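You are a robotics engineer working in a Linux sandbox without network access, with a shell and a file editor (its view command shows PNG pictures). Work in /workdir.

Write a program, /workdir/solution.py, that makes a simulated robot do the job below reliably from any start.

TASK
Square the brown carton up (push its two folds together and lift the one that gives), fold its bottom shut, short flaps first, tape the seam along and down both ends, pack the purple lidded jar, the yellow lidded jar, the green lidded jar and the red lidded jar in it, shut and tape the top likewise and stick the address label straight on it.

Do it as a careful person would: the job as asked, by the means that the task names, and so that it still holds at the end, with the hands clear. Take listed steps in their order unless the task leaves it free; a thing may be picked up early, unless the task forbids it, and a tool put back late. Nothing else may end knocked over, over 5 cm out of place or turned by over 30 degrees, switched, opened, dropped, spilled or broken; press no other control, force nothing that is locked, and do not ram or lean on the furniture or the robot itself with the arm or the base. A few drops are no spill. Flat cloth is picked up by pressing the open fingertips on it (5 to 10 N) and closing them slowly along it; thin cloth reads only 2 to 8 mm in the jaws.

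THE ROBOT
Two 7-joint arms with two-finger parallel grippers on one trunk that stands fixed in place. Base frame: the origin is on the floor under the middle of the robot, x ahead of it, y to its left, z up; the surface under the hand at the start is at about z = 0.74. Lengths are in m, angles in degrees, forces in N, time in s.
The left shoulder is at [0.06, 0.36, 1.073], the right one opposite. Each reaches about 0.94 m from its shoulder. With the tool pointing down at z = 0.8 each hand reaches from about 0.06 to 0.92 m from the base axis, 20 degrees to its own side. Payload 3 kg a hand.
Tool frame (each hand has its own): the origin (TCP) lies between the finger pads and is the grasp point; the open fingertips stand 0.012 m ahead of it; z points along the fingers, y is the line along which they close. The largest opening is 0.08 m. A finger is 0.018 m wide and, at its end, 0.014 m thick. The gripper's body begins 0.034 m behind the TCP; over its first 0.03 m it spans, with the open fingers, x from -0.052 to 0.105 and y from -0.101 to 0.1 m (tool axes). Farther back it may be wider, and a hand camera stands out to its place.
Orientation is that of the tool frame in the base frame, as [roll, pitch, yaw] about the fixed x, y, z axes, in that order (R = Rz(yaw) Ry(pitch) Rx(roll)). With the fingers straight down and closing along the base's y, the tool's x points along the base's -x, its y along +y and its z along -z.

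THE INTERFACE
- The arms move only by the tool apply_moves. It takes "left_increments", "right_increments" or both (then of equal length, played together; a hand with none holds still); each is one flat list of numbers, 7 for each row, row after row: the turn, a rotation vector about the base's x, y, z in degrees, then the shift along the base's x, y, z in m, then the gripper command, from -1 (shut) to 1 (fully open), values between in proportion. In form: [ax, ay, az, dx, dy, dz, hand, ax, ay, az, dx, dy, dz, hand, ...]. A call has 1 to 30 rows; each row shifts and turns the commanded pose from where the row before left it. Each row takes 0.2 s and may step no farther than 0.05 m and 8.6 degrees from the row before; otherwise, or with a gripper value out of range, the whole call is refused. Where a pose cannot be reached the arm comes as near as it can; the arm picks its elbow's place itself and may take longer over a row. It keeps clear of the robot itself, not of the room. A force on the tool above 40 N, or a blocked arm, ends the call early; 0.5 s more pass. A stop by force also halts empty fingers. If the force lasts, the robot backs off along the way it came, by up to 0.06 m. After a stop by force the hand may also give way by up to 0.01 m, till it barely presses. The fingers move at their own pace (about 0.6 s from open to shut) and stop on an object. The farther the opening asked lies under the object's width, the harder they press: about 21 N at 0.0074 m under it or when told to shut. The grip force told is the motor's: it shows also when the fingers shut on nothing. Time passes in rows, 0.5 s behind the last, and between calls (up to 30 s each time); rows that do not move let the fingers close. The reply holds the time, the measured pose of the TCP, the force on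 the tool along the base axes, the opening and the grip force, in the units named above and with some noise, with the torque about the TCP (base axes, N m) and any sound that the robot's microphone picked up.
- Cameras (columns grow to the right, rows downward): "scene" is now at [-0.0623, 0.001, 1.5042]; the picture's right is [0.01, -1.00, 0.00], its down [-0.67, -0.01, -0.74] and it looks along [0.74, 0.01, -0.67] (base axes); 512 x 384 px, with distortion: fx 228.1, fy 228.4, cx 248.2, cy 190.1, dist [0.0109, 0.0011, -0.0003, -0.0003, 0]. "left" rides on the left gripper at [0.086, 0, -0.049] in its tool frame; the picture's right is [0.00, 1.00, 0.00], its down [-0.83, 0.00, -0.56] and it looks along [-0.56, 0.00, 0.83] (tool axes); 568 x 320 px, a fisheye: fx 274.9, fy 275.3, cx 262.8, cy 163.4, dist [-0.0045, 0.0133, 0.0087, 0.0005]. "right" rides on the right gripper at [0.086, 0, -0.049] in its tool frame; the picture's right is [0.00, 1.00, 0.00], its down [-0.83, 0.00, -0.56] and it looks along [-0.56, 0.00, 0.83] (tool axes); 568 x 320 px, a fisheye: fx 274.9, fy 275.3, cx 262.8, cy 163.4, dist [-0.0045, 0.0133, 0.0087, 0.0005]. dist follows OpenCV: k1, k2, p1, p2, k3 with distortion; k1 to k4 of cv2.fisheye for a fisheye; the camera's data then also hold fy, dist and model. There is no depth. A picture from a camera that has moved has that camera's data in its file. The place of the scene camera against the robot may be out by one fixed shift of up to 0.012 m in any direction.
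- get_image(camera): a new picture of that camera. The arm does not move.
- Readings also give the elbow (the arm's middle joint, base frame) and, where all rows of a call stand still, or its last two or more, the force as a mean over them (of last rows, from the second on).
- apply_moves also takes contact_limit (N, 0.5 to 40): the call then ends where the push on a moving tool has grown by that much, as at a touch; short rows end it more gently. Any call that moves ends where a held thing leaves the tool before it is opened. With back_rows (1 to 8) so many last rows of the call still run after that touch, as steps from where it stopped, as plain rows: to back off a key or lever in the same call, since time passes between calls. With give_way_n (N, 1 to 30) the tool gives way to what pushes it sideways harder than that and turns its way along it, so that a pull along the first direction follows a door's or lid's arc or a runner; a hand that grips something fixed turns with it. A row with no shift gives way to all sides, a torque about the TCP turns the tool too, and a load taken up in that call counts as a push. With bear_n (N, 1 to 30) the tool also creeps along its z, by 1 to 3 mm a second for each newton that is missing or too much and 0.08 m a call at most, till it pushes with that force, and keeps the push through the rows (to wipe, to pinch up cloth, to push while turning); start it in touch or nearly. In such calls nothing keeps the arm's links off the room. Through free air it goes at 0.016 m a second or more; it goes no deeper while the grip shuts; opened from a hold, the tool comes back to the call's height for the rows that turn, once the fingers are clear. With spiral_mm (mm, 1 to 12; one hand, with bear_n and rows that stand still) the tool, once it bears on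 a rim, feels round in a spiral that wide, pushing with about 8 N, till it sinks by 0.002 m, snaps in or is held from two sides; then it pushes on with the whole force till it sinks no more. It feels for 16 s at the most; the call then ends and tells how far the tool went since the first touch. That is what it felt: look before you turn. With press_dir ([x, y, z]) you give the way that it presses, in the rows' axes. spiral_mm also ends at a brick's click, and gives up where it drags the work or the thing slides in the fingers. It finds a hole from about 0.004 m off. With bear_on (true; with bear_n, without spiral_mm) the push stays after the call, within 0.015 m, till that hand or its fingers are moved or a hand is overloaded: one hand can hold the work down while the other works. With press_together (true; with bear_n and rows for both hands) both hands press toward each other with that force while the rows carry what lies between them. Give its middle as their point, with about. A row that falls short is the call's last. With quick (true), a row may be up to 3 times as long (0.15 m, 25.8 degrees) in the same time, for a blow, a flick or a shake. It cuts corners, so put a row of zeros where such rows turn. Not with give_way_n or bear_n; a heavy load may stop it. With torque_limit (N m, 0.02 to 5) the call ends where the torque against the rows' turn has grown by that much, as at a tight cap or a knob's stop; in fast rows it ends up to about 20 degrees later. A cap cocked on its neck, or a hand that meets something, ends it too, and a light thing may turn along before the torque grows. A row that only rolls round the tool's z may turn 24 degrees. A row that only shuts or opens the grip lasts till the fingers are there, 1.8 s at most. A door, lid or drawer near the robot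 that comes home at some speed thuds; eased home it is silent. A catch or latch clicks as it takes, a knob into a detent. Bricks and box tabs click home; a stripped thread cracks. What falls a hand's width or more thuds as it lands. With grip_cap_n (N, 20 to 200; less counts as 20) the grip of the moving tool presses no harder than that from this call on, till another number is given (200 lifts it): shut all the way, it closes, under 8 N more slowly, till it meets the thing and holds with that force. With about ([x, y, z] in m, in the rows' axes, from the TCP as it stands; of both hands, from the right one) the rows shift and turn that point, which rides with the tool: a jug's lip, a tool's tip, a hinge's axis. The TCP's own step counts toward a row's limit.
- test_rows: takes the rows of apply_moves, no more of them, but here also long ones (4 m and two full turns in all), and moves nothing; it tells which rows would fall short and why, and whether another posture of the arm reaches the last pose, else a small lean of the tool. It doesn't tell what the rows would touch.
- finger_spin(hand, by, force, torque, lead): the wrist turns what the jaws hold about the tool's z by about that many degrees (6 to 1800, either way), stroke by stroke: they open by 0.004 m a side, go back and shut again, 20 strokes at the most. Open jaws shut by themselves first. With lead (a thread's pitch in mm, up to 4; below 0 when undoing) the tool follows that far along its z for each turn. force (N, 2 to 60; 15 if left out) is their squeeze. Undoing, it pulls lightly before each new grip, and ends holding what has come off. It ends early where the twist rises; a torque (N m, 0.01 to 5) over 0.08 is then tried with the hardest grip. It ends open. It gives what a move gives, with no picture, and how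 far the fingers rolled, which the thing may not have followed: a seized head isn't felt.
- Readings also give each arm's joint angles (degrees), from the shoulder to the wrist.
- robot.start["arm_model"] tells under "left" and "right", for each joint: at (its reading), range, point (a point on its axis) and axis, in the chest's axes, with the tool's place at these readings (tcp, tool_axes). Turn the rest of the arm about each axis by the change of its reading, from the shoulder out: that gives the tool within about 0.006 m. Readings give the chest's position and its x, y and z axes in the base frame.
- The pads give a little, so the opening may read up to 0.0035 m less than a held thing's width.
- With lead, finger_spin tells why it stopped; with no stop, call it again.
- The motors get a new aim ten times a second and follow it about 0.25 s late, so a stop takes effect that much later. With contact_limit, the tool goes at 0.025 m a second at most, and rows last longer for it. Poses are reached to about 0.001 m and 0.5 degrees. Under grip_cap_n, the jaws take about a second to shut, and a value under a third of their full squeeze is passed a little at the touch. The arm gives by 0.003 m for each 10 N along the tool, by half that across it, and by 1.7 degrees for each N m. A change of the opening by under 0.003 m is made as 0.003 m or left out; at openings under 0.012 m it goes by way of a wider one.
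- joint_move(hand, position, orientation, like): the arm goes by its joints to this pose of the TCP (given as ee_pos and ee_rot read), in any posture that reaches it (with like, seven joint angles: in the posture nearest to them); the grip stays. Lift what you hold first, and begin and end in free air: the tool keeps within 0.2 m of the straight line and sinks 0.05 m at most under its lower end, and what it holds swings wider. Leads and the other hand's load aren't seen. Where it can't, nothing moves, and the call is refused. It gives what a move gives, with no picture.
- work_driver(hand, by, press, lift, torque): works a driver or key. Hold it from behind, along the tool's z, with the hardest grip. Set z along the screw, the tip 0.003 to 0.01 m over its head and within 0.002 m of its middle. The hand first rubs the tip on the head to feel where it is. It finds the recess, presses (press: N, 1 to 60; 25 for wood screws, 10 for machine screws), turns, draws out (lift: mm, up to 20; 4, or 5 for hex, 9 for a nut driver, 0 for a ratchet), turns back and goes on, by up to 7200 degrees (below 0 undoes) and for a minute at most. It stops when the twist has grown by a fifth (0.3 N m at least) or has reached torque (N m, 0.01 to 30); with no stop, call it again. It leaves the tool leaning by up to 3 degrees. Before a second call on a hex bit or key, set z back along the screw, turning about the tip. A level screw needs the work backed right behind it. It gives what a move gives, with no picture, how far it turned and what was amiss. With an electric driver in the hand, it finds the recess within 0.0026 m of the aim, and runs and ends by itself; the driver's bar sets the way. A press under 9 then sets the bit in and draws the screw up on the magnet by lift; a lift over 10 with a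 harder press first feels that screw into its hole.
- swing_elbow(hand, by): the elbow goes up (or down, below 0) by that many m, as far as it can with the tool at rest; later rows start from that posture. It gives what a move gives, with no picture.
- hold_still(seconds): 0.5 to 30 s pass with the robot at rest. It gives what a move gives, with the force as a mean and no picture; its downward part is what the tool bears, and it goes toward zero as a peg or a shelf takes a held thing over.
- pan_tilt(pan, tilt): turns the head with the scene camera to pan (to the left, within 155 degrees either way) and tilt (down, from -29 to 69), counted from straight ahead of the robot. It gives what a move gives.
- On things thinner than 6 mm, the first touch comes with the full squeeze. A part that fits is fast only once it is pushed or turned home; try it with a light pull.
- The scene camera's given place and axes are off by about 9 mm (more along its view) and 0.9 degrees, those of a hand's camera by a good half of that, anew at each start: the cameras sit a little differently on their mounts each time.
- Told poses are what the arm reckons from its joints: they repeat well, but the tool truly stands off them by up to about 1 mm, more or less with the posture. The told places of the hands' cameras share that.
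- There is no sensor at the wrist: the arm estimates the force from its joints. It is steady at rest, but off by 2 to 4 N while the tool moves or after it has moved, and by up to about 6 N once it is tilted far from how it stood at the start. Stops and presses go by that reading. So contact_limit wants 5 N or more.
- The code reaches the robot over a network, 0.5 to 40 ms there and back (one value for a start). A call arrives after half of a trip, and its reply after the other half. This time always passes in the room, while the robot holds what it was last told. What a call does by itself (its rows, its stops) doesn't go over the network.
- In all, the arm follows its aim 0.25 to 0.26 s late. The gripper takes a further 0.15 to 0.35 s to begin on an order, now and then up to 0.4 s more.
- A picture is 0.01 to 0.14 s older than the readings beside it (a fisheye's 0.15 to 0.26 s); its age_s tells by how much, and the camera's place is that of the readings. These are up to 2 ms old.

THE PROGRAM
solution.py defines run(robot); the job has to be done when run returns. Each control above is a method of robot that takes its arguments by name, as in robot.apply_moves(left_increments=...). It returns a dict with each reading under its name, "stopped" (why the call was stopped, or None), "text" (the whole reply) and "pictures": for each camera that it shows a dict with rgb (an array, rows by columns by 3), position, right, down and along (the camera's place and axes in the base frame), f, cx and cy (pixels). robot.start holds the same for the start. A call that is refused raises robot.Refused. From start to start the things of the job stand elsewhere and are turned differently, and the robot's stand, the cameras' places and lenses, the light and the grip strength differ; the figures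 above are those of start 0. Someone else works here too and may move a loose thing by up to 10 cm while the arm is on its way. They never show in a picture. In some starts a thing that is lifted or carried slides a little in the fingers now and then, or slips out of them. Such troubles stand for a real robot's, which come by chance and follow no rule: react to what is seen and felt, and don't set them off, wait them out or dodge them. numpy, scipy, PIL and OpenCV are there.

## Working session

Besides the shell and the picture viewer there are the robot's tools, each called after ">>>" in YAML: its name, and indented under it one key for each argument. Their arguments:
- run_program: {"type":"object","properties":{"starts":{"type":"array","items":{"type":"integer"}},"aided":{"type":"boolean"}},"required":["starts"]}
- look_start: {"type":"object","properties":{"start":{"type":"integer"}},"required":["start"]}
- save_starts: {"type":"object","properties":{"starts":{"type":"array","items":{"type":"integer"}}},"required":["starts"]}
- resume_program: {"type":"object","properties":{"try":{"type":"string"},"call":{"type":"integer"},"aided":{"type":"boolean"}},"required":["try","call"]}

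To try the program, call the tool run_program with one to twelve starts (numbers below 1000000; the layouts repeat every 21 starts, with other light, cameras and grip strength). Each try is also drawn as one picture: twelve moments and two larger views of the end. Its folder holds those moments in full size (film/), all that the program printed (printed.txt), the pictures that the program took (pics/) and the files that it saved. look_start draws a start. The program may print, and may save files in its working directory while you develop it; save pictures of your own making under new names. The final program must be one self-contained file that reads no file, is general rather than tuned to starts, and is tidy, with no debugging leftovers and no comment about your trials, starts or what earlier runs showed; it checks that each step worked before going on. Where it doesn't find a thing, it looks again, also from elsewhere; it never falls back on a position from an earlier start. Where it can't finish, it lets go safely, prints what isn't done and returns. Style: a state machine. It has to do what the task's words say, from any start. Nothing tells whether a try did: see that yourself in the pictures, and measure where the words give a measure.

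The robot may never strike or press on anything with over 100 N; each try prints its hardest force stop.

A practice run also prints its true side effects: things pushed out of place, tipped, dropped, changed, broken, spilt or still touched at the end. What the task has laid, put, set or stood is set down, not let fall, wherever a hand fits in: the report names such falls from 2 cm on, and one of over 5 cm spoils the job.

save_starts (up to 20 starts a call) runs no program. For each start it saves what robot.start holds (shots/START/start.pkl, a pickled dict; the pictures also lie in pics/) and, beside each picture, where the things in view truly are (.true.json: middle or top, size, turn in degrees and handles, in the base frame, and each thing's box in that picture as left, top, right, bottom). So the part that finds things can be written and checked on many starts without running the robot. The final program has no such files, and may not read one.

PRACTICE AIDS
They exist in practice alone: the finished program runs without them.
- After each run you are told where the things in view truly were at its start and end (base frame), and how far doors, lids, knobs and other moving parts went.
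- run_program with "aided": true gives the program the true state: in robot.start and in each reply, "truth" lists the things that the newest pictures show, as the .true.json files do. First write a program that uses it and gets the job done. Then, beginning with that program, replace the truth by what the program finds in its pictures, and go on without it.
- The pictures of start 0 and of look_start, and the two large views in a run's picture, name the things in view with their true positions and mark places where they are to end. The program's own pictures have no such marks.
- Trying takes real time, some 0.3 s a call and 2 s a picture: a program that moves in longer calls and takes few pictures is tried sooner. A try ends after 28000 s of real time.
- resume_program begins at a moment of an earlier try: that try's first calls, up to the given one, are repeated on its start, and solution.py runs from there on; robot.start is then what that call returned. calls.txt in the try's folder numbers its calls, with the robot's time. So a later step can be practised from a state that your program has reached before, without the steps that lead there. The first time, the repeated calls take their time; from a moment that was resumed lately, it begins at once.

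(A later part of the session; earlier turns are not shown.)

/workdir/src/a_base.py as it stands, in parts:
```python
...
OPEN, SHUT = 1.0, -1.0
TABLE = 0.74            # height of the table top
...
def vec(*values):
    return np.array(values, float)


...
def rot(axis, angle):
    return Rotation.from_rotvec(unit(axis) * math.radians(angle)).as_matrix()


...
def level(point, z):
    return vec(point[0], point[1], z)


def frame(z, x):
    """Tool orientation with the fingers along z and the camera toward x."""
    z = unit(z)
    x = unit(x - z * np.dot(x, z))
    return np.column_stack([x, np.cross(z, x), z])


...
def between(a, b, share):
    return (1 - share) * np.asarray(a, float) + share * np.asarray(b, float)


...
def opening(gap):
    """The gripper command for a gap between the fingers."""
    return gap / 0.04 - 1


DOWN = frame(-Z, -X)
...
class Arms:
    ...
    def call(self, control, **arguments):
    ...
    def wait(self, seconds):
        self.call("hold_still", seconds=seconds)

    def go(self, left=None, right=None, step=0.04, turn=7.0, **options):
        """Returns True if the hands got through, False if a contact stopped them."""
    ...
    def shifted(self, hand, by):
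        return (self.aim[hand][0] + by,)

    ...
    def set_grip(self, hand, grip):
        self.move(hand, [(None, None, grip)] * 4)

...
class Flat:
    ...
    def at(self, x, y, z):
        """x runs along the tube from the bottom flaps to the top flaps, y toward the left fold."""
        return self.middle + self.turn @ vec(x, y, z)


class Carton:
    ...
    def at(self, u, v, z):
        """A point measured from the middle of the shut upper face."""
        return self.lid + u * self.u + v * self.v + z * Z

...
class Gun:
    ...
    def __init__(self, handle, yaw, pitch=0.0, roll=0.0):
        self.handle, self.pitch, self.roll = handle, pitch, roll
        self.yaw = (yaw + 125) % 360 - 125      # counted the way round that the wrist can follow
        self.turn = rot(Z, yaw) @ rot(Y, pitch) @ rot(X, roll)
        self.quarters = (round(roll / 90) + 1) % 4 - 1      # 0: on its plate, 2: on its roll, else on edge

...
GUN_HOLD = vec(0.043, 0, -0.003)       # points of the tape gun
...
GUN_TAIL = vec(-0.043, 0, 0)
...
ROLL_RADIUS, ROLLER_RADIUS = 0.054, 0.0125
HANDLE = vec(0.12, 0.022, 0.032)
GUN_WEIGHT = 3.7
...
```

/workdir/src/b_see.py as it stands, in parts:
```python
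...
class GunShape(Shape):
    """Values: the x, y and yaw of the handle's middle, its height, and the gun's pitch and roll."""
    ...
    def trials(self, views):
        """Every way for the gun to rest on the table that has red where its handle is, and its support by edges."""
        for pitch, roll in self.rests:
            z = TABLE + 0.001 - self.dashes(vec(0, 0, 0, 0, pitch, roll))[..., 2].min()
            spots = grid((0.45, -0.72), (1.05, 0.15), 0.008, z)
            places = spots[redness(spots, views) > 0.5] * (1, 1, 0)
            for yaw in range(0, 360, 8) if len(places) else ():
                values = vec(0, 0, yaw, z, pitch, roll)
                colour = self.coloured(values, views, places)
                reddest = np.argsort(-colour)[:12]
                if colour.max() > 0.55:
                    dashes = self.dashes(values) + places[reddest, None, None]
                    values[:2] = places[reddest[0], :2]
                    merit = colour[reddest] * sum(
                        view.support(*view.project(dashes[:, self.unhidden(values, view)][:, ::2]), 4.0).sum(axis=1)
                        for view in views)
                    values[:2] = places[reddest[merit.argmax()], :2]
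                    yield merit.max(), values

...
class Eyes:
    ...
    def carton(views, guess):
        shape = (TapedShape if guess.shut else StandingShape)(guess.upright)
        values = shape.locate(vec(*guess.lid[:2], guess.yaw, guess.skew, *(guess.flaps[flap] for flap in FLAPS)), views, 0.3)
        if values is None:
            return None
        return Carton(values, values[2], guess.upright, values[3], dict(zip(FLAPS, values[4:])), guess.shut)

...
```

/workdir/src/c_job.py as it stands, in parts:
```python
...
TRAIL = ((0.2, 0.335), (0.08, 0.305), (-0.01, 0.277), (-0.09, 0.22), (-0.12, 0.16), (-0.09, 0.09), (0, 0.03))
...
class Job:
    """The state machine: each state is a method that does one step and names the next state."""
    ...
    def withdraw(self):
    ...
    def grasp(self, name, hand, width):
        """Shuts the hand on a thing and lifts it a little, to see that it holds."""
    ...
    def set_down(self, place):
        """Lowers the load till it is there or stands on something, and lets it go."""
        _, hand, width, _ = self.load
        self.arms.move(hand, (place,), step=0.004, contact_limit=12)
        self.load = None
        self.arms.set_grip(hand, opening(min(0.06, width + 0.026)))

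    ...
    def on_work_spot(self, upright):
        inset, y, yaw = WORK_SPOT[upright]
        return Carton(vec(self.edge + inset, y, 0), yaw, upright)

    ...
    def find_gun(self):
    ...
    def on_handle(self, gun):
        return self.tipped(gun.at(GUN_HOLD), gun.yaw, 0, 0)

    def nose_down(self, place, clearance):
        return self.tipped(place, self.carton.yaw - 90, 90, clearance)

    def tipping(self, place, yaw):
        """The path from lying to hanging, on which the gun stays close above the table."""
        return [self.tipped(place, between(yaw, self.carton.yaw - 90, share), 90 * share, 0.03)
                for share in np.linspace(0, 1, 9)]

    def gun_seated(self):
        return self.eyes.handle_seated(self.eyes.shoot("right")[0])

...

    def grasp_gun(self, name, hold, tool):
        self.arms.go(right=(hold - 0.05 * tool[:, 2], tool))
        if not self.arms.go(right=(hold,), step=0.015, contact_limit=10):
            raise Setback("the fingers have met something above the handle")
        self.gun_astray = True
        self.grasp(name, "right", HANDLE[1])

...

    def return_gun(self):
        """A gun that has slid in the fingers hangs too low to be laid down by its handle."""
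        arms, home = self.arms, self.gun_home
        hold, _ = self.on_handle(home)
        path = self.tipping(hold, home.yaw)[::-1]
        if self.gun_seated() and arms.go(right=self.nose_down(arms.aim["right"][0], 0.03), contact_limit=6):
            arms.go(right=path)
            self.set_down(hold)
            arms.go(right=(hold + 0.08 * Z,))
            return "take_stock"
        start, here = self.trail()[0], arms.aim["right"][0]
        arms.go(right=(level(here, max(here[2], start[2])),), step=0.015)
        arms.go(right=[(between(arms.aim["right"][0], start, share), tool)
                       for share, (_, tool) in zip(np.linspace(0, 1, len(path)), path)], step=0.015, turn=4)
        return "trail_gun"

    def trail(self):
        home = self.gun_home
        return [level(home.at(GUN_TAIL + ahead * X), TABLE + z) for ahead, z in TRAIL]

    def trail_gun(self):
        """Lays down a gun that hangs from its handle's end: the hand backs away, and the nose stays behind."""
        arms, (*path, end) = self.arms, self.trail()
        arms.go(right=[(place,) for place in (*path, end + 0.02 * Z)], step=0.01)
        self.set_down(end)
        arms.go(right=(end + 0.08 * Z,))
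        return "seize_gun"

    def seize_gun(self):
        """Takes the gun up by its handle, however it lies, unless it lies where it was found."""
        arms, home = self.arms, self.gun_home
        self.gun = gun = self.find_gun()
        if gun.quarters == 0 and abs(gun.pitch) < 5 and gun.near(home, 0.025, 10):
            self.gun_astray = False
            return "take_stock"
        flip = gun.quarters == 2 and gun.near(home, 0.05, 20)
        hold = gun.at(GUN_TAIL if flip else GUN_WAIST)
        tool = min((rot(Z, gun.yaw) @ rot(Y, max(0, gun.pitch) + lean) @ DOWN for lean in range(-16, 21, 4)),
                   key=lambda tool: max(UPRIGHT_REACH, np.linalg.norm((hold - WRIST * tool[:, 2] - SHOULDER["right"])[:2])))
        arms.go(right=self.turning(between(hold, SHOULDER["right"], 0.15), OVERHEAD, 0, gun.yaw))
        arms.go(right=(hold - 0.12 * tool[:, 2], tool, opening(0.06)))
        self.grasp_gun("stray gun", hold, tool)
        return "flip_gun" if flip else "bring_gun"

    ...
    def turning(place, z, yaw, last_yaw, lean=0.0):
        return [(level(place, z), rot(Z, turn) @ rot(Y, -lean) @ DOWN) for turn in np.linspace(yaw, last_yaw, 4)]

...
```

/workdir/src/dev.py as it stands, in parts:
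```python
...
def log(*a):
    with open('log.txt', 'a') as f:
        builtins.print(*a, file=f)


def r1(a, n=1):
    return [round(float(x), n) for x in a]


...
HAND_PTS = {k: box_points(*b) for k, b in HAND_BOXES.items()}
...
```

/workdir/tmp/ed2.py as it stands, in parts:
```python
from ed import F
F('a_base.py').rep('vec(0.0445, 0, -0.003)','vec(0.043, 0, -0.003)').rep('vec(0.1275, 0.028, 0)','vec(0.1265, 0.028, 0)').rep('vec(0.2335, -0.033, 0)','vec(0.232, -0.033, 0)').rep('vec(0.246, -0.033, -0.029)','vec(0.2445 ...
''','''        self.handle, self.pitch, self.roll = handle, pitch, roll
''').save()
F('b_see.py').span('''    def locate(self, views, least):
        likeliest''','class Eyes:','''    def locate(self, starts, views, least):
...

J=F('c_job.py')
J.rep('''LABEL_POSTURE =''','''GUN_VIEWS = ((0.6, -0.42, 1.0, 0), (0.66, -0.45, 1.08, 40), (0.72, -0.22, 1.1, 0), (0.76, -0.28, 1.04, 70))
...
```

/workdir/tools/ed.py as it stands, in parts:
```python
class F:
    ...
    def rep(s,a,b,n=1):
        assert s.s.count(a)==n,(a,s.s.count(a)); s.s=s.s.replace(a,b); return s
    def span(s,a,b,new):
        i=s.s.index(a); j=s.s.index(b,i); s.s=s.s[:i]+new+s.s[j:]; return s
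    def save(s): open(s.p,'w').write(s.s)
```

```bash
cd /workdir/tools; cat > ../tmp/ed3.py <<'E'
from ed import F
F('a_base.py').rep('(yaw + 125) % 360 - 125      # counted the way round that the wrist can follow','(yaw + 145) % 360 - 145      # counted the way round that the wrist can follow').save()
J=F('c_job.py')
J.span('    def return_gun(self):','    def trail_gun','''    def return_gun(self):
        """A gun that has slid in the fingers hangs too low to be laid down by its handle."""
        arms, home = self.arms, self.gun_home
        hold, _ = self.on_handle(home)
        if self.gun_seated() and arms.go(right=self.nose_down(arms.aim["right"][0], 0.03), contact_limit=6):
            arms.go(right=self.tipping(hold, home.yaw)[::-1])
            self.set_down(hold)
            arms.go(right=(hold + 0.08 * Z,))
            return "seize_gun"
        start, here = self.trail()[0], arms.aim["right"][0]
        way = np.linspace(level(here, max(here[2], start[2])), start, 9)
        arms.go(right=[(place, tool) for place, (_, tool) in zip(way, self.tipping(hold, 0)[::-1])], step=0.015, turn=4)
        return "trail_gun"

    def trail(self):
        return [level(self.gun_home.at(GUN_TAIL) + ahead * X, TABLE + z) for ahead, z in TRAIL]

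''')
J.rep('''        tool = min((rot(Z, gun.yaw) @ rot(Y''','''        gun.yaw = np.clip(gun.yaw, -122, 192)       # the closing jaws turn the gun by the rest
        tool = min((rot(Z, gun.yaw) @ rot(Y''')
J.span('''        arms, home = self.arms, self.gun_home
        start, *path = self.trail()''','''        return "trail_gun"

    def check_tape''','''        arms, (start, *path) = self.arms, self.trail()
        arms.go(right=[(place,) for place in path[-3::-1]], step=0.015)
        arms.go(right=self.turning(between(start, path[0], 0.8), start[2], self.gun.yaw, 180), step=0.015)
        arms.go(right=[(None, rot(Y, 10) @ frame(-Z, X)), (start, rot(Y, -20) @ frame(-Z, X))], step=0.015, turn=4)
''').save()
E
PYTHONPATH=.:$PYTHONPATH python3 ../tmp/ed3.py; cd ..; cat > exp/s3.py <<'E'
# gun recovery drills: caught gun and dropped gun, without the carton
import random
def gun_truth(self, tag=''):
    P = self.arms.robot; P.fresh = set()
    self.arms.call('get_image', camera='scene')
    t = P.things.get('red tape gun')
    if t:
        c, h = vec(*t['centre']), vec(*t['handles'][0])
        log('   GUNTRUTH', tag, 'fresh' if 'red tape gun' in P.fresh else 'stale', r1(c * 1000, None), r1(h * 1000, None), t['yaw'], t['tilt'])

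def size_up(self):
    self.carton = self.on_work_spot(False)
    self.arms.go(left=(vec(0.5, 0.3, 1.05), DOWN))
    self.gun_home = self.find_gun()
    self.drills = list(DRILLS)
    self.rng = random.Random(int(self.gun_home.yaw * 1000))
    return 'take_stock'
Job.size_up = size_up

def take_stock(self):
    if self.gun_astray:
        return 'seize_gun'
    self.visits.clear()
    if not self.drills:
        raise Halt
    arms, kind = self.arms, self.drills.pop(0)
    gun = self.find_gun()
    log('   DRILL', kind)
    if kind[0] == 'caught':
        hold, tool = self.on_handle(gun)
        hold = gun.at(GUN_HOLD - kind[1] * X)
        arms.go(right=(hold - 0.14 * tool[:, 2], tool, opening(0.05)))
        self.grasp_gun('tape gun', hold, tool)
        path = self.tipping(gun.at(GUN_HOLD), gun.yaw)
        arms.go(right=[(p + (0.05 + 0.06 * k / 8) * Z, t) for k, (p, t) in enumerate(path)], step=0.02)
        arms.go(right=self.nose_down(self.carton.at(0.02, -0.22, 0), 0.19), step=0.02)
        gun_truth(self, 'hanging')
        return 'return_gun'
    hold, tool = self.on_handle(gun)
    arms.go(right=(hold - 0.14 * tool[:, 2], tool, opening(0.05)))
    self.grasp_gun('tape gun', hold, tool)
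    _, yaw, pitch, roll, x, y = kind
    R = rot(Z, yaw) @ rot(Y, pitch) @ rot(X, roll)
    pts = GunShape(False).outline.mean(axis=1) - GUN_HOLD
    low = min((pts @ R.T)[:, 2].min(), (HAND_PTS['body'] @ (R @ rot(Y, -16) @ DOWN).T)[:, 2].min())
    arms.go(right=(vec(x, y, 1.0),))
    arms.go(right=[(None, rot(Z, yaw * s) @ rot(Y, pitch * s) @ rot(X, roll * s) @ rot(Y, -16) @ DOWN) for s in (0.25, 0.5, 0.75, 1)])
    arms.go(right=(vec(x, y, TABLE + 0.012 - low),), step=0.02)
    self.load = None
    arms.set_grip('right', OPEN)
    arms.go(right=arms.shifted('right', -0.08 * arms.aim['right'][1][:, 2]))
    arms.wait(1)
    self.withdraw()
    gun_truth(self, 'dropped')
    return 'seize_gun'
Job.take_stock = take_stock

_trail = Job.trail_gun
def trail_gun(self):
    arms, (*path, end) = self.arms, self.trail()
    gun_truth(self, 'start')
    for a, b in zip(path, path[1:] + [end + 0.02 * Z]):
        for s in (0.5, 1):
            arms.go(right=(between(a, b, s),), step=0.01)
        gun_truth(self)
    self.set_down(end)
    arms.go(right=(end + 0.08 * Z,))
    return "seize_gun"
if 0 or DETAIL: Job.trail_gun = trail_gun
E
cat > exp/d1.py <<'E'
DETAIL=1
DRILLS=[('caught',0.09),('drop',-90,108,0,0.7,-0.55),('caught',0.06),('drop',0,10,80,0.68,-0.45),('drop',0,10,-80,0.68,-0.45),('caught',0.097)]
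E
python3 tools/build.py x=exp/d1.py,exp/s3.py strict=0 keep=1
```

```text
(no output)
```

>>> run_program:
  starts: [0,15,4]
  aided: true

```text
start 0: the program ran to its end; ended at 114 s after 90 calls; force stops 0; side effects: none; picture: runs/070_start0/film.png
truly, at the start (base frame, m): brown carton middle [0.713, 0.023, 0.742], turned -82.0 degrees; purple lidded jar middle [0.771, 0.291, 0.782], turned -103.0 degrees; brown carton inside top [0.669, 0.017, 0.813], turned -82.0 degrees; yellow lidded jar middle [0.763, 0.201, 0.782], turned -85.0 degrees; green lidded jar middle [0.857, 0.283, 0.782], turned -90.0 degrees; red lidded jar middle [0.849, 0.193, 0.782], turned -107.0 degrees; address label middle [0.826, -0.281, 0.815], turned -85.0 degrees; brown carton back bottom flap middle [0.646, -0.127, 0.751], turned to 0.0 degrees (shut 90.0, open 0.0); brown carton back wall middle [0.732, -0.115, 0.751], turned to 178.0 degrees (shut 90.0, open 0.0); label feeder middle [0.852, -0.278, 0.777], turned -85.0 degrees; brown carton back top flap middle [0.817, -0.104, 0.751], turned to 0.0 degrees (shut 90.0, open 0.0); brown carton front bottom flap middle [0.627, 0.012, 0.742], turned to 0.0 degrees (shut 90.0, open 0.0); red tape gun middle [0.762, -0.451, 0.769], turned 14.0 degrees; brown carton left bottom flap middle [0.628, 0.037, 0.748], turned to 0.0 degrees (shut 90.0, open 0.0)
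truly, at the end (base frame, m): brown carton middle [0.713, 0.023, 0.742], turned -82.0 degrees; purple lidded jar middle [0.771, 0.291, 0.782], turned -103.0 degrees; brown carton inside top [0.669, 0.017, 0.813], turned -82.0 degrees; yellow lidded jar middle [0.763, 0.201, 0.782], turned -85.0 degrees; green lidded jar middle [0.857, 0.283, 0.782], turned -90.0 degrees; red lidded jar middle [0.849, 0.193, 0.782], turned -107.0 degrees; address label middle [0.826, -0.281, 0.815], turned -85.0 degrees; brown carton back bottom flap middle [0.646, -0.127, 0.751], turned to 0.0 degrees (shut 90.0, open 0.0); brown carton back wall middle [0.732, -0.115, 0.751], turned to 178.0 degrees (shut 90.0, open 0.0); brown carton left bottom flap middle [0.628, 0.037, 0.748], turned to 0.0 degrees (shut 90.0, open 0.0); red tape gun middle [0.771, -0.45, 0.769], turned 14.0 degrees; parcel board middle [0.81, 0.242, 0.745], turned -95.0 degrees; label feeder middle [0.852, -0.278, 0.777], turned -85.0 degrees; brown carton front bottom flap middle [0.627, 0.012, 0.742], turned to 0.0 degrees (shut 90.0, open 0.0); brown carton left wall middle [0.71, 0.048, 0.748], turned to 2.0 degrees (shut 90.0, open 0.0)
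truly, parts that move: brown carton back bottom flap turns from 90 (shut) to 0 (open) degrees: 0 at the start, 0 to 0 on the way, 0 at the end; brown carton back wall turns from 90 (shut) to 0 (open) degrees: 178 at the start, 178 to 178 on the way, 178 at the end; brown carton back top flap turns from 90 (shut) to 0 (open) degrees: 0 at the start, 0 to 0 on the way, 0 at the end; brown carton front bottom flap turns from 90 (shut) to 0 (open) degrees: 0 at the start, 0 to 0 on the way, 0 at the end; brown carton left bottom flap turns from 90 (shut) to 0 (open) degrees: 0 at the start, 0 to 0 on the way, 0 at the end; brown carton left wall turns from 90 (shut) to 0 (open) degrees: 2 at the start, 2 to 2 on the way, 2 at the end; brown carton left top flap turns from 90 (shut) to 0 (open) degrees: 0 at the start, 0 to 0 on the way, 0 at the end; brown carton right wall turns from 90 (shut) to 0 (open) degrees: 2 at the start, 2 to 2 on the way, 2 at the end
Setback in return_gun: the right hand fell short of its aim
Setback in return_gun: the right hand fell short of its aim
Setback in return_gun: the right hand fell short of its aim
Setback in return_gun: the right hand fell short of its aim
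Setback in return_gun: the right hand fell short of its aim
Setback in return_gun: the right hand fell short of its aim
Not done: shutting and taping the bottom; packing the purple jar; packing the yellow jar; packing the green jar; packing the red jar; shutting and taping the top; putting the tape gun back; sticking the label on straight

start 15: the program ran to its end; ended at 443 s after 301 calls; force stops 0; side effects: none; picture: runs/070_start15/film.png
truly, at the start (base frame, m): brown carton middle [0.723, 0.021, 0.742], turned -97.0 degrees; purple lidded jar middle [0.756, 0.284, 0.782], turned -88.0 degrees; brown carton inside top [0.678, 0.027, 0.813], turned -97.0 degrees; yellow lidded jar middle [0.772, 0.195, 0.782], turned -70.0 degrees; green lidded jar middle [0.84, 0.3, 0.782], turned -75.0 degrees; red lidded jar middle [0.857, 0.211, 0.782], turned -92.0 degrees; address label middle [0.852, -0.296, 0.815], turned -89.0 degrees; brown carton back bottom flap middle [0.619, -0.106, 0.751], turned to 0.0 degrees (shut 90.0, open 0.0); brown carton back wall middle [0.704, -0.117, 0.751], turned to 178.0 degrees (shut 90.0, open 0.0); brown carton front bottom flap middle [0.637, 0.033, 0.742], turned to 0.0 degrees (shut 90.0, open 0.0); brown carton back top flap middle [0.79, -0.129, 0.751], turned to 0.0 degrees (shut 90.0, open 0.0); brown carton left bottom flap middle [0.644, 0.057, 0.748], turned to 0.0 degrees (shut 90.0, open 0.0); parcel board middle [0.806, 0.248, 0.745], turned -80.0 degrees; brown carton left wall middle [0.726, 0.046, 0.748], turned to 2.0 degrees (shut 90.0, open 0.0); brown carton front top flap middle [0.808, 0.01, 0.742], turned to 0.0 degrees (shut 90.0, open 0.0); brown carton left top flap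 middle [0.808, 0.036, 0.748], turned to 0.0 degrees (shut 90.0, open 0.0)
truly, at the end (base frame, m): brown carton middle [0.723, 0.021, 0.742], turned -97.0 degrees; purple lidded jar middle [0.756, 0.284, 0.782], turned -88.0 degrees; brown carton inside top [0.678, 0.027, 0.813], turned -97.0 degrees; yellow lidded jar middle [0.772, 0.195, 0.782], turned -70.0 degrees; green lidded jar middle [0.84, 0.3, 0.782], turned -75.0 degrees; red lidded jar middle [0.857, 0.211, 0.782], turned -92.0 degrees; address label middle [0.852, -0.296, 0.815], turned -89.0 degrees; brown carton back bottom flap middle [0.619, -0.106, 0.751], turned to 0.0 degrees (shut 90.0, open 0.0); brown carton back wall middle [0.704, -0.117, 0.751], turned to 178.0 degrees (shut 90.0, open 0.0); brown carton left bottom flap middle [0.644, 0.057, 0.748], turned to 0.0 degrees (shut 90.0, open 0.0); red tape gun middle [0.74, -0.495, 0.786], turned -22.0 degrees; parcel board middle [0.806, 0.248, 0.745], turned -80.0 degrees; brown carton front bottom flap middle [0.637, 0.033, 0.742], turned to 0.0 degrees (shut 90.0, open 0.0); brown carton back top flap middle [0.79, -0.129, 0.751], turned to 0.0 degrees (shut 90.0, open 0.0); brown carton left wall middle [0.726, 0.046, 0.748], turned to 2.0 degrees (shut 90.0, open 0.0)
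truly, parts that move: brown carton back bottom flap turns from 90 (shut) to 0 (open) degrees: 0 at the start, 0 to 0 on the way, 0 at the end; brown carton back wall turns from 90 (shut) to 0 (open) degrees: 178 at the start, 178 to 178 on the way, 178 at the end; brown carton front bottom flap turns from 90 (shut) to 0 (open) degrees: 0 at the start, 0 to 0 on the way, 0 at the end; brown carton back top flap turns from 90 (shut) to 0 (open) degrees: 0 at the start, 0 to 0 on the way, 0 at the end; brown carton left bottom flap turns from 90 (shut) to 0 (open) degrees: 0 at the start, 0 to 0 on the way, 0 at the end; brown carton left wall turns from 90 (shut) to 0 (open) degrees: 2 at the start, 2 to 2 on the way, 2 at the end; brown carton front top flap turns from 90 (shut) to 0 (open) degrees: 0 at the start, 0 to 0 on the way, 0 at the end; brown carton left top flap turns from 90 (shut) to 0 (open) degrees: 0 at the start, 0 to 0 on the way, 0 at the end
Setback in take_stock: the right hand fell short of its aim
Setback in seize_gun: the stray gun is not between the fingers
Setback in seize_gun: the stray gun is not between the fingers
Setback in seize_gun: the stray gun is not between the fingers
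Setback in seize_gun: the stray gun is not between the fingers
Setback in seize_gun: the stray gun is not between the fingers
Setback in seize_gun: the stray gun is not between the fingers
Not done: shutting and taping the bottom; packing the purple jar; packing the yellow jar; packing the green jar; packing the red jar; shutting and taping the top; putting the tape gun back; sticking the label on straight

start 4: the program ran to its end; ended at 506 s after 331 calls; force stops 0; side effects: none; picture: runs/070_start4/film.png
truly, at the start (base frame, m): purple lidded jar middle [0.756, 0.294, 0.782], turned -98.0 degrees; brown carton inside top [0.667, 0.041, 0.813], turned -99.0 degrees; yellow lidded jar middle [0.756, 0.204, 0.782], turned -80.0 degrees; green lidded jar middle [0.842, 0.293, 0.782], turned -85.0 degrees; red lidded jar middle [0.842, 0.203, 0.782], turned -102.0 degrees; address label middle [0.828, -0.273, 0.815], turned -88.0 degrees; brown carton back bottom flap middle [0.604, -0.091, 0.751], turned to 0.0 degrees (shut 90.0, open 0.0); brown carton back wall middle [0.69, -0.104, 0.751], turned to 178.0 degrees (shut 90.0, open 0.0); brown carton back top flap middle [0.775, -0.118, 0.751], turned to 0.0 degrees (shut 90.0, open 0.0); brown carton front bottom flap middle [0.626, 0.047, 0.742], turned to 0.0 degrees (shut 90.0, open 0.0); brown carton left bottom flap middle [0.634, 0.071, 0.748], turned to 0.0 degrees (shut 90.0, open 0.0); brown carton left wall middle [0.715, 0.059, 0.748], turned to 2.0 degrees (shut 90.0, open 0.0); label feeder middle [0.854, -0.272, 0.777], turned -88.0 degrees; brown carton front top flap middle [0.797, 0.02, 0.742], turned to 0.0 degrees (shut 90.0, open 0.0); brown carton left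 top flap middle [0.797, 0.046, 0.748], turned to 0.0 degrees (shut 90.0, open 0.0); red tape gun middle [0.75, -0.452, 0.769], turned 12.0 degrees
truly, at the end (base frame, m): brown carton middle [0.711, 0.034, 0.742], turned -99.0 degrees; purple lidded jar middle [0.756, 0.294, 0.782], turned -98.0 degrees; brown carton inside top [0.667, 0.041, 0.813], turned -99.0 degrees; yellow lidded jar middle [0.756, 0.204, 0.782], turned -80.0 degrees; green lidded jar middle [0.842, 0.293, 0.782], turned -85.0 degrees; red lidded jar middle [0.842, 0.203, 0.782], turned -102.0 degrees; address label middle [0.828, -0.273, 0.815], turned -88.0 degrees; brown carton right bottom flap middle [0.604, -0.116, 0.744], turned to -0.0 degrees (shut 90.0, open 0.0); brown carton back bottom flap middle [0.604, -0.091, 0.751], turned to 0.0 degrees (shut 90.0, open 0.0); brown carton right wall middle [0.686, -0.129, 0.744], turned to 2.0 degrees (shut 90.0, open 0.0); brown carton left bottom flap middle [0.634, 0.071, 0.748], turned to 0.0 degrees (shut 90.0, open 0.0); brown carton back wall middle [0.69, -0.104, 0.751], turned to 178.0 degrees (shut 90.0, open 0.0); red tape gun middle [0.733, -0.499, 0.786], turned -18.0 degrees; brown carton front bottom flap middle [0.626, 0.047, 0.742], turned to 0.0 degrees (shut 90.0, open 0.0); parcel board middle [0.799, 0.249, 0.745], turned -90.0 degrees; brown carton left wall middle [0.715, 0.059, 0.748], turned to 2.0 degrees (shut 90.0, open 0.0)
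truly, parts that move: brown carton back bottom flap turns from 90 (shut) to 0 (open) degrees: 0 at the start, 0 to 0 on the way, 0 at the end; brown carton back wall turns from 90 (shut) to 0 (open) degrees: 178 at the start, 178 to 178 on the way, 178 at the end; brown carton back top flap turns from 90 (shut) to 0 (open) degrees: 0 at the start, 0 to 0 on the way, 0 at the end; brown carton front bottom flap turns from 90 (shut) to 0 (open) degrees: 0 at the start, 0 to 0 on the way, 0 at the end; brown carton left bottom flap turns from 90 (shut) to 0 (open) degrees: 0 at the start, 0 to 0 on the way, 0 at the end; brown carton left wall turns from 90 (shut) to 0 (open) degrees: 2 at the start, 2 to 2 on the way, 2 at the end; brown carton front top flap turns from 90 (shut) to 0 (open) degrees: 0 at the start, 0 to 0 on the way, 0 at the end; brown carton left top flap turns from 90 (shut) to 0 (open) degrees: 0 at the start, 0 to 0 on the way, 0 at the end
Setback in take_stock: the right hand fell short of its aim
Setback in seize_gun: the stray gun is not between the fingers
Setback in seize_gun: the stray gun is not between the fingers
Setback in seize_gun: the stray gun is not between the fingers
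Setback in seize_gun: the stray gun is not between the fingers
Setback in seize_gun: the stray gun is not between the fingers
Setback in seize_gun: the stray gun is not between the fingers
Not done: shutting and taping the bottom; packing the purple jar; packing the yellow jar; packing the green jar; packing the red jar; shutting and taping the top; putting the tape gun back; sticking the label on straight
```

```bash
cd /workdir; sed -n '/DRILL/,$p' runs/070_start0/log.txt | cut -c1-260 | head -24; echo; sed -n '/DRILL/,$p' runs/070_start15/log.txt | grep -v "^==" | cut -c1-200 | head -100
```

```text
   DRILL ('caught', 0.09)
28 t34 take_stock:1964 |R [594,-510,901] F[1.4,-0.4,-0.4] g49.9
29 t35 grasp_gun:1298 |R [618,-504,815] F[1.2,-0.8,0.3] g49.9
30 t37 grasp_gun:1299 |R [632,-501,766] F[-1.5,1.8,0.2] g49.9
31 t39 grasp:945 |R [632,-501,767] F[-1.4,2.4,0.3] g22.1
32 t40 grasp:949 |R [631,-501,797] F[1.3,-1.7,-3.3] g22.1
33 t47 take_stock:1967 |R [719,-481,1082] F[1.4,-1.3,-5.0] g22.1
34 t49 take_stock:1968 |R [652,-285,1130] F[0.3,-0.9,-6.1] g22.1
   GUNTRUTH hanging fresh [672, -253, 992] [654, -269, 1084] 86.0 101
== return_gun (after call 35) jut 0.0 hang 0.0
   HANDLE_SEATED False score [[0.24,0.21]] 
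38 t56 return_gun:1421 |R [755,-409,1098] F[-1.6,1.3,-4.6] g22.1 >> right hand out of reach, approached as far as the arm can: row 25 (row 25: the arm is stretched; short by 0.009 m and 3.0 degrees)
SETBACK return_gun the right hand fell short of its aim
   TRUTH carton[713,23,742]y-82t0 purple[771,291,782]y-103t0 yellow[763,201,782]y-85t0 green[857,283,782]y-90t0 red[849,193,782]y-107t0 label[826,-281,815]y-85t0 gun[800,-426,958]y-41t69
== recover (after call 41)
42 t58 recover:892 |L [500,300,1051] F[0.7,-0.2,-3.0] g80.1 |R [755,-409,1099] F[-0.7,0.3,-4.1] g22.1
43 t59 recover:898 |R [753,-409,1104] F[-1.0,-1.2,-6.5] g22.1 >> right hand out of reach, approached as far as the arm can: row 1 (row 1: the arm is stretched; short by 0.009 m and 0.0 degrees)
== return_gun (after call 43) jut 0.0 hang 0.0
   HANDLE_SEATED False score [[0.06,0.03]] 
46 t62 return_gun:1421 |R [752,-409,1104] F[0.4,0.2,-4.9] g22.1 >> right hand out of reach, approached as far as the arm can: row 3 (row 3: the arm is stretched; short by 0.002 m and 4.0 degrees)
SETBACK return_gun the right hand fell short of its aim
   TRUTH carton[713,23,742]y-82t0 purple[771,291,782]y-103t0 yellow[763,201,782]y-85t0 green[857,283,782]y-90t0 red[849,193,782]y-107t0 label[826,-281,815]y-85t0 gun[791,-417,962]y-37t74
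== recover (after call 49)
50 t63 recover:892 |L [500,300,1051] F[0.3,0.9,-2.8] g80.1 |R [752,-409,1104] F[0.3,-1.0,-4.4] g22.1

   DRILL ('caught', 0.09)
28 t30 take_stock:1964 |R [577,-459,901] F[-2.8,0.7,0.3] g50.0
29 t31 grasp_gun:1298 |R [601,-459,814] F[-0.7,-0.5,0.2] g50.0
30 t34 grasp_gun:1299 |R [615,-459,766] F[-2.4,-1.3,0.5] g50.0
31 t35 grasp:945 |R [615,-459,766] F[-1.5,-0.4,0.6] g22.0
32 t36 grasp:949 |R [615,-460,795] F[-1.2,0.6,-4.7] g22.0
33 t43 take_stock:1967 |R [705,-460,1082] F[2.6,-2.4,-4.6] g22.0
34 t46 take_stock:1968 |R [652,-284,1131] F[0.4,-2.9,-3.4] g22.0
   GUNTRUTH hanging fresh [674, -248, 996] [654, -271, 1087] 84.0 105
   HANDLE_SEATED False score [[0.18,0.15]] 
38 t53 return_gun:1421 |R [774,-413,1091] F[0.9,0.0,-6.0] g22.0
39 t56 return_gun:1421 |R [820,-460,1076] F[-2.6,2.0,-4.1] g22.0
   GUNTRUTH start fresh [898, -444, 954] [846, -461, 1032] 0.0 56
41 t58 trail_gun:1996 |R [760,-461,1061] F[-0.5,1.2,-5.8] g22.0
42 t60 trail_gun:1996 |R [699,-461,1046] F[-3.5,0.5,-5.0] g22.0
   GUNTRUTH  fresh [777, -444, 923] [725, -461, 1001] 0.0 56
44 t61 trail_gun:1996 |R [654,-461,1032] F[-1.0,0.7,-4.3] g22.0
45 t63 trail_gun:1996 |R [609,-461,1017] F[-2.6,1.7,-3.8] g22.0
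   GUNTRUTH  fresh [687, -445, 895] [635, -462, 973] 0.0 56
47 t64 trail_gun:1996 |R [570,-461,993] F[-3.5,1.5,4.4] g22.0 T[-0.17,-0.63,0.14]
48 t66 trail_gun:1996 |R [529,-461,962] F[-2.7,-0.8,-0.9] g22.0 T[0.25,-0.77,0.03]
   GUNTRUTH  fresh [633, -445, 861] [565, -462, 925] -1.0 43
50 t67 trail_gun:1996 |R [514,-461,932] F[-2.5,1.4,-0.7] g22.0 T[-0.07,-0.64,-0.13]
51 t69 trail_gun:1996 |R [499,-461,902] F[-4.4,0.4,-0.1] g22.0 T[-0.1,-0.88,0.03]
   GUNTRUTH  fresh [627, -445, 832] [544, -462, 875] 0.0 27
53 t70 trail_gun:1996 |R [514,-460,867] F[-1.5,-0.4,-2.0] g22.0
54 t71 trail_gun:1996 |R [529,-460,832] F[-2.6,-1.4,0.7] g22.0 T[-0.05,-0.52,-0.14]
   GUNTRUTH  fresh [671, -444, 797] [579, -461, 816] 0.0 11
56 t73 trail_gun:1996 |R [574,-461,810] F[-0.8,-1.3,-2.3] g22.0
57 t74 trail_gun:1996 |R [620,-461,790] F[-2.4,-2.7,-0.3] g22.0 T[0.07,-0.82,-0.06]
   GUNTRUTH  fresh [765, -444, 776] [672, -461, 781] 0.0 3
59 t76 set_down:954 |R [620,-461,774] F[-4.3,-0.2,8.0] g22.0 T[0.34,-0.53,0.22]
60 t79 set_down:956 |R [621,-461,776] F[-1.4,-0.6,-0.7] g48.1
61 t80 trail_gun:1999 |R [619,-461,850] F[-2.3,-0.1,-2.1] g48.1
62 t82 find:977 |R [600,-421,1001] F[-1.6,-0.5,-2.5] g79.9
   GUN [675,-461,769] ypr [0,0,0] score [[0.62]] ERR [0.9,-0.4,0.0,-0.2]
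65 t84 find:977 |R [600,-421,1001] F[-1.3,0.6,-2.3] g79.9
   GUN [676,-461,769] ypr [0,0,0] score [[0.61]] ERR [1.3,-0.2,0.0,-0.3]
   DRILL ('drop', -90, 108, 0, 0.7, -0.55)
68 t88 take_stock:1972 |R [681,-461,901] F[-3.2,1.4,1.0] g50.0 T[-0.08,-0.51,-0.25]
69 t89 grasp_gun:1298 |R [705,-461,814] F[-1.9,-1.5,0.2] g50.0
70 t92 grasp_gun:1299 |R [719,-461,767] F[-3.3,1.1,-0.4] g50.0 T[-0.08,-0.64,0.03]
71 t94 grasp:945 |R [719,-461,767] F[-5.9,0.5,2.0] g22.0
72 t95 grasp:949 |R [719,-461,797] F[-0.5,-1.1,-5.6] g22.0
73 t97 take_stock:1978 |R [700,-550,1001] F[-1.6,-1.2,-2.7] g22.0
74 t100 take_stock:1979 |R [697,-550,1001] F[2.2,-0.9,-4.8] g22.0 T[0.19,0.59,0.18] >> right hand out of reach, approached as far as the arm can: row 12 (row 12: the arm is stretched; short by 0.001 m
SETBACK take_stock the right hand fell short of its aim
   TRUTH carton[723,21,742]y-97t0 purple[756,284,782]y-88t0 yellow[772,195,782]y-70t0 green[840,300,782]y-75t0 red[857,211,782]y-92t0 label[852,-296,815]y-89t0 gun[732,-558,964]y-43t54
78 t102 recover:892 |L [500,300,1050] F[-0.6,0.7,1.6] g79.9 |R [698,-549,1000] F[1.6,-0.3,-3.1] g22.0
79 t104 recover:898 |R [696,-549,1007] F[-1.0,-1.4,-4.4] g22.0 >> right hand out of reach, approached as far as the arm can: row 1 (row 1: the arm is stretched; short by 0.008 m and 0.0 degrees)
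   HANDLE_SEATED True score [[0.49,0.44]] 
82 t107 return_gun:1414 |R [697,-550,972] F[-0.1,-1.2,-3.1] g22.0
83 t113 return_gun:1415 |R [706,-460,796] F[-2.8,0.5,-3.3] g22.0
84 t115 set_down:954 |R [706,-461,767] F[-1.9,0.5,-3.6] g22.0
85 t117 set_down:956 |R [706,-461,767] F[-2.6,1.0,-0.4] g48.1
86 t118 return_gun:1417 |R [707,-461,846] F[-2.6,0.6,-1.5] g48.1 T[0.11,-0.59,-0.12]
87 t120 find:977 |R [601,-422,1000] F[-0.8,-1.3,-1.0] g79.9
   GUN [663,-460,769] ypr [-1,0,0] score [[0.6]] ERR [0.6,-0.3,0.0,-0.8]
90 t122 find:977 |R [601,-421,1000] F[-1.0,0.2,-0.7] g79.9
   GUN [663,-460,769] ypr [-1,0,0] score [[0.6]] ERR [0.6,-0.3,0.0,-0.9]
   DRILL ('caught', 0.06)
93 t126 take_stock:1964 |R [608,-458,900] F[-4.0,0.7,-0.2] g50.0 T[-0.03,-0.55,0.02]
94 t127 grasp_gun:1298 |R [633,-459,815] F[-3.0,-1.6,0.0] g50.0 T[0.14,-0.56,-0.07]
95 t130 grasp_gun:1299 |R [647,-460,766] F[-2.2,-0.3,-0.4] g50.0
96 t132 grasp:945 |R [646,-460,766] F[-0.9,0.3,0.4] g22.0
97 t133 grasp:949 |R [646,-461,796] F[-3.6,1.6,-5.4] g22.0
98 t139 take_stock:1967 |R [706,-462,1081] F[0.1,-2.4,-3.2] g22.0
99 t142 take_stock:1968 |R [653,-285,1131] F[2.3,-1.5,-6.2] g22.0
   GUNTRUTH hanging fresh [674, -248, 1029] [654, -280, 1116] 84.0 111
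   HANDLE_SEATED False score [[0.19,0.14]] 
103 t150 return_gun:1421 |R [773,-413,1090] F[-2.0,-0.5,-5.1] g22.0
104 t152 return_gun:1421 |R [819,-461,1076] F[-2.7,0.7,-3.3] g22.0
   GUNTRUTH start fresh [917, -445, 1025] [833, -461, 1067] -1.0 27
106 t155 trail_gun:1996 |R [760,-460,1061] F[-1.4,-0.3,-4.3] g22.0
107 t157 trail_gun:1996 |R [701,-461,1046] F[-2.8,-0.1,-4.5] g22.0
   GUNTRUTH  fresh [798, -444, 995] [714, -462, 1037] 0.0 27
109 t158 trail_gun:1996 |R [656,-461,1032] F[-1.9,-0.4,-3.2] g22.0
110 t160 trail_gun:1996 |R [610,-461,1018] F[-0.8,3.1,-3.8] g22.0
   GUNTRUTH  fresh [707, -445, 967] [624, -462, 1009] 0.0 27
112 t162 trail_gun:1996 |R [570,-460,990] F[-1.7,-0.5,-5.3] g22.0
113 t163 trail_gun:1996 |R [530,-461,962] F[-3.9,0.1,-4.5] g22.0
   GUNTRUTH  fresh [627, -444, 911] [544, -461, 953] 0.0 27
115 t164 trail_gun:1996 |R [514,-461,931] F[-0.8,0.9,-4.3] g22.0
116 t166 trail_gun:1996 |R [500,-461,901] F[-2.0,-1.3,-4.3] g22.0
   GUNTRUTH  fresh [597, -445, 850] [513, -462, 892] 0.0 27
118 t168 trail_gun:1996 |R [516,-461,867] F[-4.7,0.5,0.4] g22.0 T[-0.27,-0.76,-0.06]
119 t169 trail_gun:1996 |R [531,-461,831] F[-2.6,-0.2,0.2] g22.0 T[-0.14,-0.55,0.04]
   GUNTRUTH  fresh [637, -445, 803] [546, -462, 825] 0.0 14
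121 t171 trail_gun:1996 |R [576,-462,812] F[-3.7,-0.9,-1.3] g22.0 T[-0.23,-0.52,-0.08]
122 t172 trail_gun:1996 |R [622,-461,791] F[-0.7,-1.8,-1.2] g22.0
   GUNTRUTH  fresh [731, -444, 779] [638, -462, 785] 0.0 4
124 t174 set_down:954 |R [623,-461,774] F[-4.7,0.8,4.5] g22.0 T[-0.22,-0.7,-0.12]
125 t177 set_down:956 |R [621,-462,774] F[-2.4,1.2,0.1] g48.1
126 t178 trail_gun:1999 |R [620,-461,851] F[-2.4,0.1,1.5] g48.1
127 t180 find:977 |R [601,-422,1001] F[-0.5,-1.6,-0.3] g79.9
   GUN [642,-461,769] ypr [0,0,0] score [[0.58]] ERR [1.0,-0.1,0.0,-0.4]
130 t182 find:977 |R [601,-422,1001] F[0.3,-1.0,-0.9] g79.9
   GUN [642,-461,769] ypr [0,0,0] score [[0.58]] ERR [0.9,-0.0,0.0,-0.4]
   DRILL ('drop', 0, 10, 80, 0.68, -0.45)
133 t185 take_stock:1972 |R [647,-462,901] F[-2.5,0.2,-1.0] g50.0
```

```bash
cd /workdir; sed -n "/DRILL ('drop', 0, 10, 80/,\$p" runs/070_start15/log.txt | grep -v "^==" | cut -c1-200 | sed -n 6,62p
```

```text
137 t191 grasp:949 |R [685,-463,796] F[-3.4,0.5,-5.1] g22.0
138 t193 take_stock:1978 |R [680,-451,1001] F[-2.8,1.7,-5.2] g22.0
139 t196 take_stock:1979 |R [681,-452,1000] F[-0.5,-1.5,-3.5] g22.0
140 t198 take_stock:1980 |R [681,-452,846] F[0.2,-1.9,-4.0] g22.0 NEAR [table r.body 12]
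141 t200 take_stock:1982 |R [681,-452,846] F[0.7,-1.1,-1.0] g79.9
142 t201 take_stock:1983 |R [661,-528,863] F[-1.2,-1.9,-3.2] g79.9 NEAR [table r.body 12]
143 t203 take_stock:1984 |L [500,300,1050] F[-0.2,0.4,2.7] g79.9 |R [661,-528,863] F[-0.8,-2.4,-2.7] g79.9
144 t204 withdraw:914 |L [500,300,1050] F[-0.2,0.4,2.8] g79.9 |R [661,-528,863] F[-0.6,-2.3,-2.6] g79.9
145 t207 withdraw:920 |R [652,-566,1051] F[0.4,-1.8,0.1] g79.6
146 t208 withdraw:922 |L [520,300,1050] F[0.4,-0.4,0.8] g79.9
147 t211 withdraw:922 |R [519,-300,1050] F[-1.3,0.7,-1.0] g79.6
   GUNTRUTH dropped fresh [741, -490, 786] [658, -454, 758] -24.0 90
149 t212 find:977 |R [600,-420,1000] F[-2.1,-1.0,-0.1] g79.6
   GUN None score [[0.24]] 
152 t216 find:977 |R [660,-450,1080] F[-3.7,0.8,0.3] g79.6
   GUN None score [[0.28]] 
155 t219 find:977 |R [720,-220,1099] F[-2.2,0.6,0.6] g79.6
   GUN None score [[0.14]] 
158 t224 find:977 |R [760,-280,1041] F[-2.1,-0.7,-0.7] g79.6
   GUN [661,-456,755] ypr [-23,-8,91] score [[0.55]] ERR [1.1,-0.9,-2.5,0.9]
161 t232 seize_gun:1447 |R [580,-447,1050] F[-2.4,-0.9,-1.1] g79.6
162 t234 seize_gun:1448 |R [642,-447,872] F[-2.5,1.1,1.0] g59.6 T[-0.1,-0.53,-0.04]
163 t235 grasp_gun:1298 |R [659,-456,804] F[-2.2,1.6,0.2] g59.6
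164 t237 grasp_gun:1299 |R [672,-462,756] F[-2.8,2.9,-1.2] g59.6 T[-0.44,-0.51,-0.04]
165 t239 grasp:945 |R [672,-462,756] F[-3.2,1.9,0.2] g34.0 T[-0.46,-0.81,-0.13]
SETBACK seize_gun the stray gun is not between the fingers
   TRUTH carton[723,21,742]y-97t0 purple[756,284,782]y-88t0 yellow[772,195,782]y-70t0 green[840,300,782]y-75t0 red[857,211,782]y-92t0 label[852,-296,815]y-89t0 gun[741,-491,786]y-23t90
169 t241 recover:892 |L [520,300,1050] F[1.0,0.7,2.5] g79.9 |R [672,-462,756] F[-1.1,1.6,-0.4] g34.0
170 t243 withdraw:914 |L [520,300,1050] F[1.1,0.7,2.6] g79.9 |R [672,-462,756] F[-1.4,2.1,-0.3] g46.1
171 t246 withdraw:920 |R [661,-457,1050] F[-3.7,2.8,-0.2] g46.1
172 t247 withdraw:922 |L [520,300,1050] F[0.9,1.2,2.8] g79.9
173 t249 withdraw:922 |R [521,-300,1050] F[-2.8,-0.7,-1.2] g46.1
174 t251 find:977 |R [600,-420,1000] F[-2.2,-0.9,0.9] g79.9
   GUN None score [[0.25]] 
177 t255 find:977 |R [659,-449,1081] F[-1.8,-0.3,-0.5] g79.9
   GUN None score [[0.27]] 
180 t259 find:977 |R [720,-222,1101] F[-2.4,2.3,-1.6] g79.9
   GUN None score [[0.15]] 
183 t264 find:977 |R [760,-280,1040] F[-1.5,0.0,-1.2] g79.9
   GUN [660,-457,754] ypr [-23,-8,90] score [[0.55]] ERR [0.9,-0.7,-2.7,0.2]
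186 t272 seize_gun:1447 |R [580,-447,1050] F[-2.8,0.6,-1.3] g79.9
187 t274 seize_gun:1448 |R [641,-449,872] F[-2.4,-0.1,0.0] g59.9
188 t275 grasp_gun:1298 |R [658,-458,804] F[-4.3,0.0,1.3] g59.9 T[0.07,-0.56,-0.03]
189 t277 grasp_gun:1299 |R [672,-462,756] F[-4.7,0.3,-1.1] g59.9 T[0.0,-0.64,0.07]
190 t279 grasp:945 |R [671,-462,755] F[-2.2,0.3,0.9] g34.0 T[-0.17,-0.64,-0.19]
SETBACK seize_gun the stray gun is not between the fingers
   TRUTH carton[723,21,742]y-97t0 purple[756,284,782]y-88t0 yellow[772,195,782]y-70t0 green[840,300,782]y-75t0 red[857,211,782]y-92t0 label[852,-296,815]y-89t0 gun[740,-491,786]y-23t90
194 t281 recover:892 |L [520,300,1050] F[0.2,1.2,1.2] g79.9 |R [671,-462,755] F[-2.2,0.7,1.8] g34.0 T[-0.19,-0.72,-0.13]
195 t282 withdraw:914 |L [520,300,1050] F[0.3,1.1,1.2] g79.9 |R [671,-462,755] F[-1.8,0.0,1.6] g46.1
196 t286 withdraw:920 |R [661,-458,1050] F[-3.2,1.4,0.0] g46.1 T[-0.14,-0.53,-0.02]
197 t287 withdraw:922 |L [520,300,1050] F[0.6,1.2,0.9] g79.9
198 t288 withdraw:922 |R [520,-300,1049] F[-3.5,0.5,0.5] g46.1
199 t289 find:977 |R [600,-420,1000] F[-1.7,-0.3,0.6] g79.9
   GUN None score [[0.24]] 
202 t293 find:977 |R [660,-450,1081] F[-2.5,-1.3,1.5] g79.9
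   GUN None score [[0.26]] 
205 t296 find:977 |R [720,-221,1099] F[-0.7,0.5,-1.7] g79.9
```

```bash
cd /workdir/tools; cat > ../tmp/ed4.py <<'E'
from ed import F
F('a_base.py').rep('vec(0.12, 0.022, 0.032)','vec(0.12, 0.022, 0.034)').save()
F('b_see.py').rep('z = TABLE + 0.001 - self.dashes','z = TABLE + 0.001 - self.dashes').save()
J=F('c_job.py')
J.rep('''start[2])), start, 9)
        arms.go(right=[(place, tool) for place, (_, tool) in zip(way, self.tipping(hold, 0)[::-1])], step=0.015, turn=4)''','''start[2])), start - 0.13 * X, 9)
        arms.go(right=[(place, tool) for place, (_, tool) in zip(way, self.tipping(hold, 0)[::-1])], step=0.015, turn=4)''')
J.rep('''    def grasp_gun(self, name, hold, tool):''','''    def grasp_gun(self, name, hold, tool, width=HANDLE[1]):''').rep('self.grasp(name, "right", HANDLE[1])','self.grasp(name, "right", width)')
J.rep('''self.grasp_gun("stray gun", hold, tool)''','''self.grasp_gun("stray gun", level(hold, max(hold[2], TABLE + 0.02)), tool, HANDLE[1 + gun.quarters % 2])''')
J.save()
E
PYTHONPATH=.:$PYTHONPATH python3 ../tmp/ed4.py; cd ..; python3 - <<'E'
s=open('exp/s3.py').read()
s=s.replace("""    hold, tool = self.on_handle(gun)
    arms.go(right=(hold - 0.14 * tool[:, 2], tool, opening(0.05)))
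    self.grasp_gun('tape gun', hold, tool)
    _, yaw, pitch, roll, x, y = kind
""","""    hold, tool = self.on_handle(gun)
    if kind[0] == 'flip':
        hold = gun.at(GUN_TAIL); self.gun = gun
        arms.go(right=(hold - 0.14 * tool[:, 2], tool, opening(0.05)))
        self.grasp_gun('stray gun', hold, tool)
        return 'flip_gun'
    arms.go(right=(hold - 0.14 * tool[:, 2], tool, opening(0.05)))
    self.grasp_gun('tape gun', hold, tool)
    h, U = 0.012, self.rng.uniform
    if kind[0] == 'random':
        kind, h = ('drop', U(-100, 0), U(50, 90), U(-15, 15), U(0.66, 0.74), U(-0.47, -0.36)), U(0.02, 0.16)
        log('   RANDOM', r1(kind[1:], 2), round(h, 2))
    _, yaw, pitch, roll, x, y = kind
""").replace("TABLE + 0.012 - low","TABLE + h - low")
s=s.replace("    if not self.drills:","    if not self.drills or self.arms.reading['time'] > 1000:")
open('exp/s3.py','w').write(s)
E
cat > exp/d1.py <<'E'
DETAIL=0
DRILLS=[('caught',0.097),('flip',),('drop',0,10,80,0.68,-0.45),('drop',0,10,-80,0.68,-0.45)]+[('random',)]*6
E
python3 tools/build.py x=exp/d1.py,exp/s3.py strict=0 keep=1
cat > tools/drill.sh <<'E'
#!/bin/bash
for d in /workdir/runs/$1_*; do echo "## $d"; sed -n '/DRILL/,$p' $d/log.txt | grep -v "GUN None\|TRUTH carton\|TRUTH.*gun\[" | awk '
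/DRILL/ {printf "\n%s %s %s", $2,$3,$4; next}
/^== / {if ($2!="take_stock") printf " >%s", $2; next}
/GUN \[/ {if ($0!=last) printf " {%s %s}", $2,$4; last=$0; next}
/SETBACK/ {printf " !!%s", substr($0,9,70); next}
/STOP/ {printf " (stop %s)", $3; next}
/thud/ {printf " (thud %s)", $3; next}
/Error|Traceback/ {print}
' | sed 's/_gun//g'; echo; done
E
chmod +x tools/drill.sh
```

```text
(no output)
```

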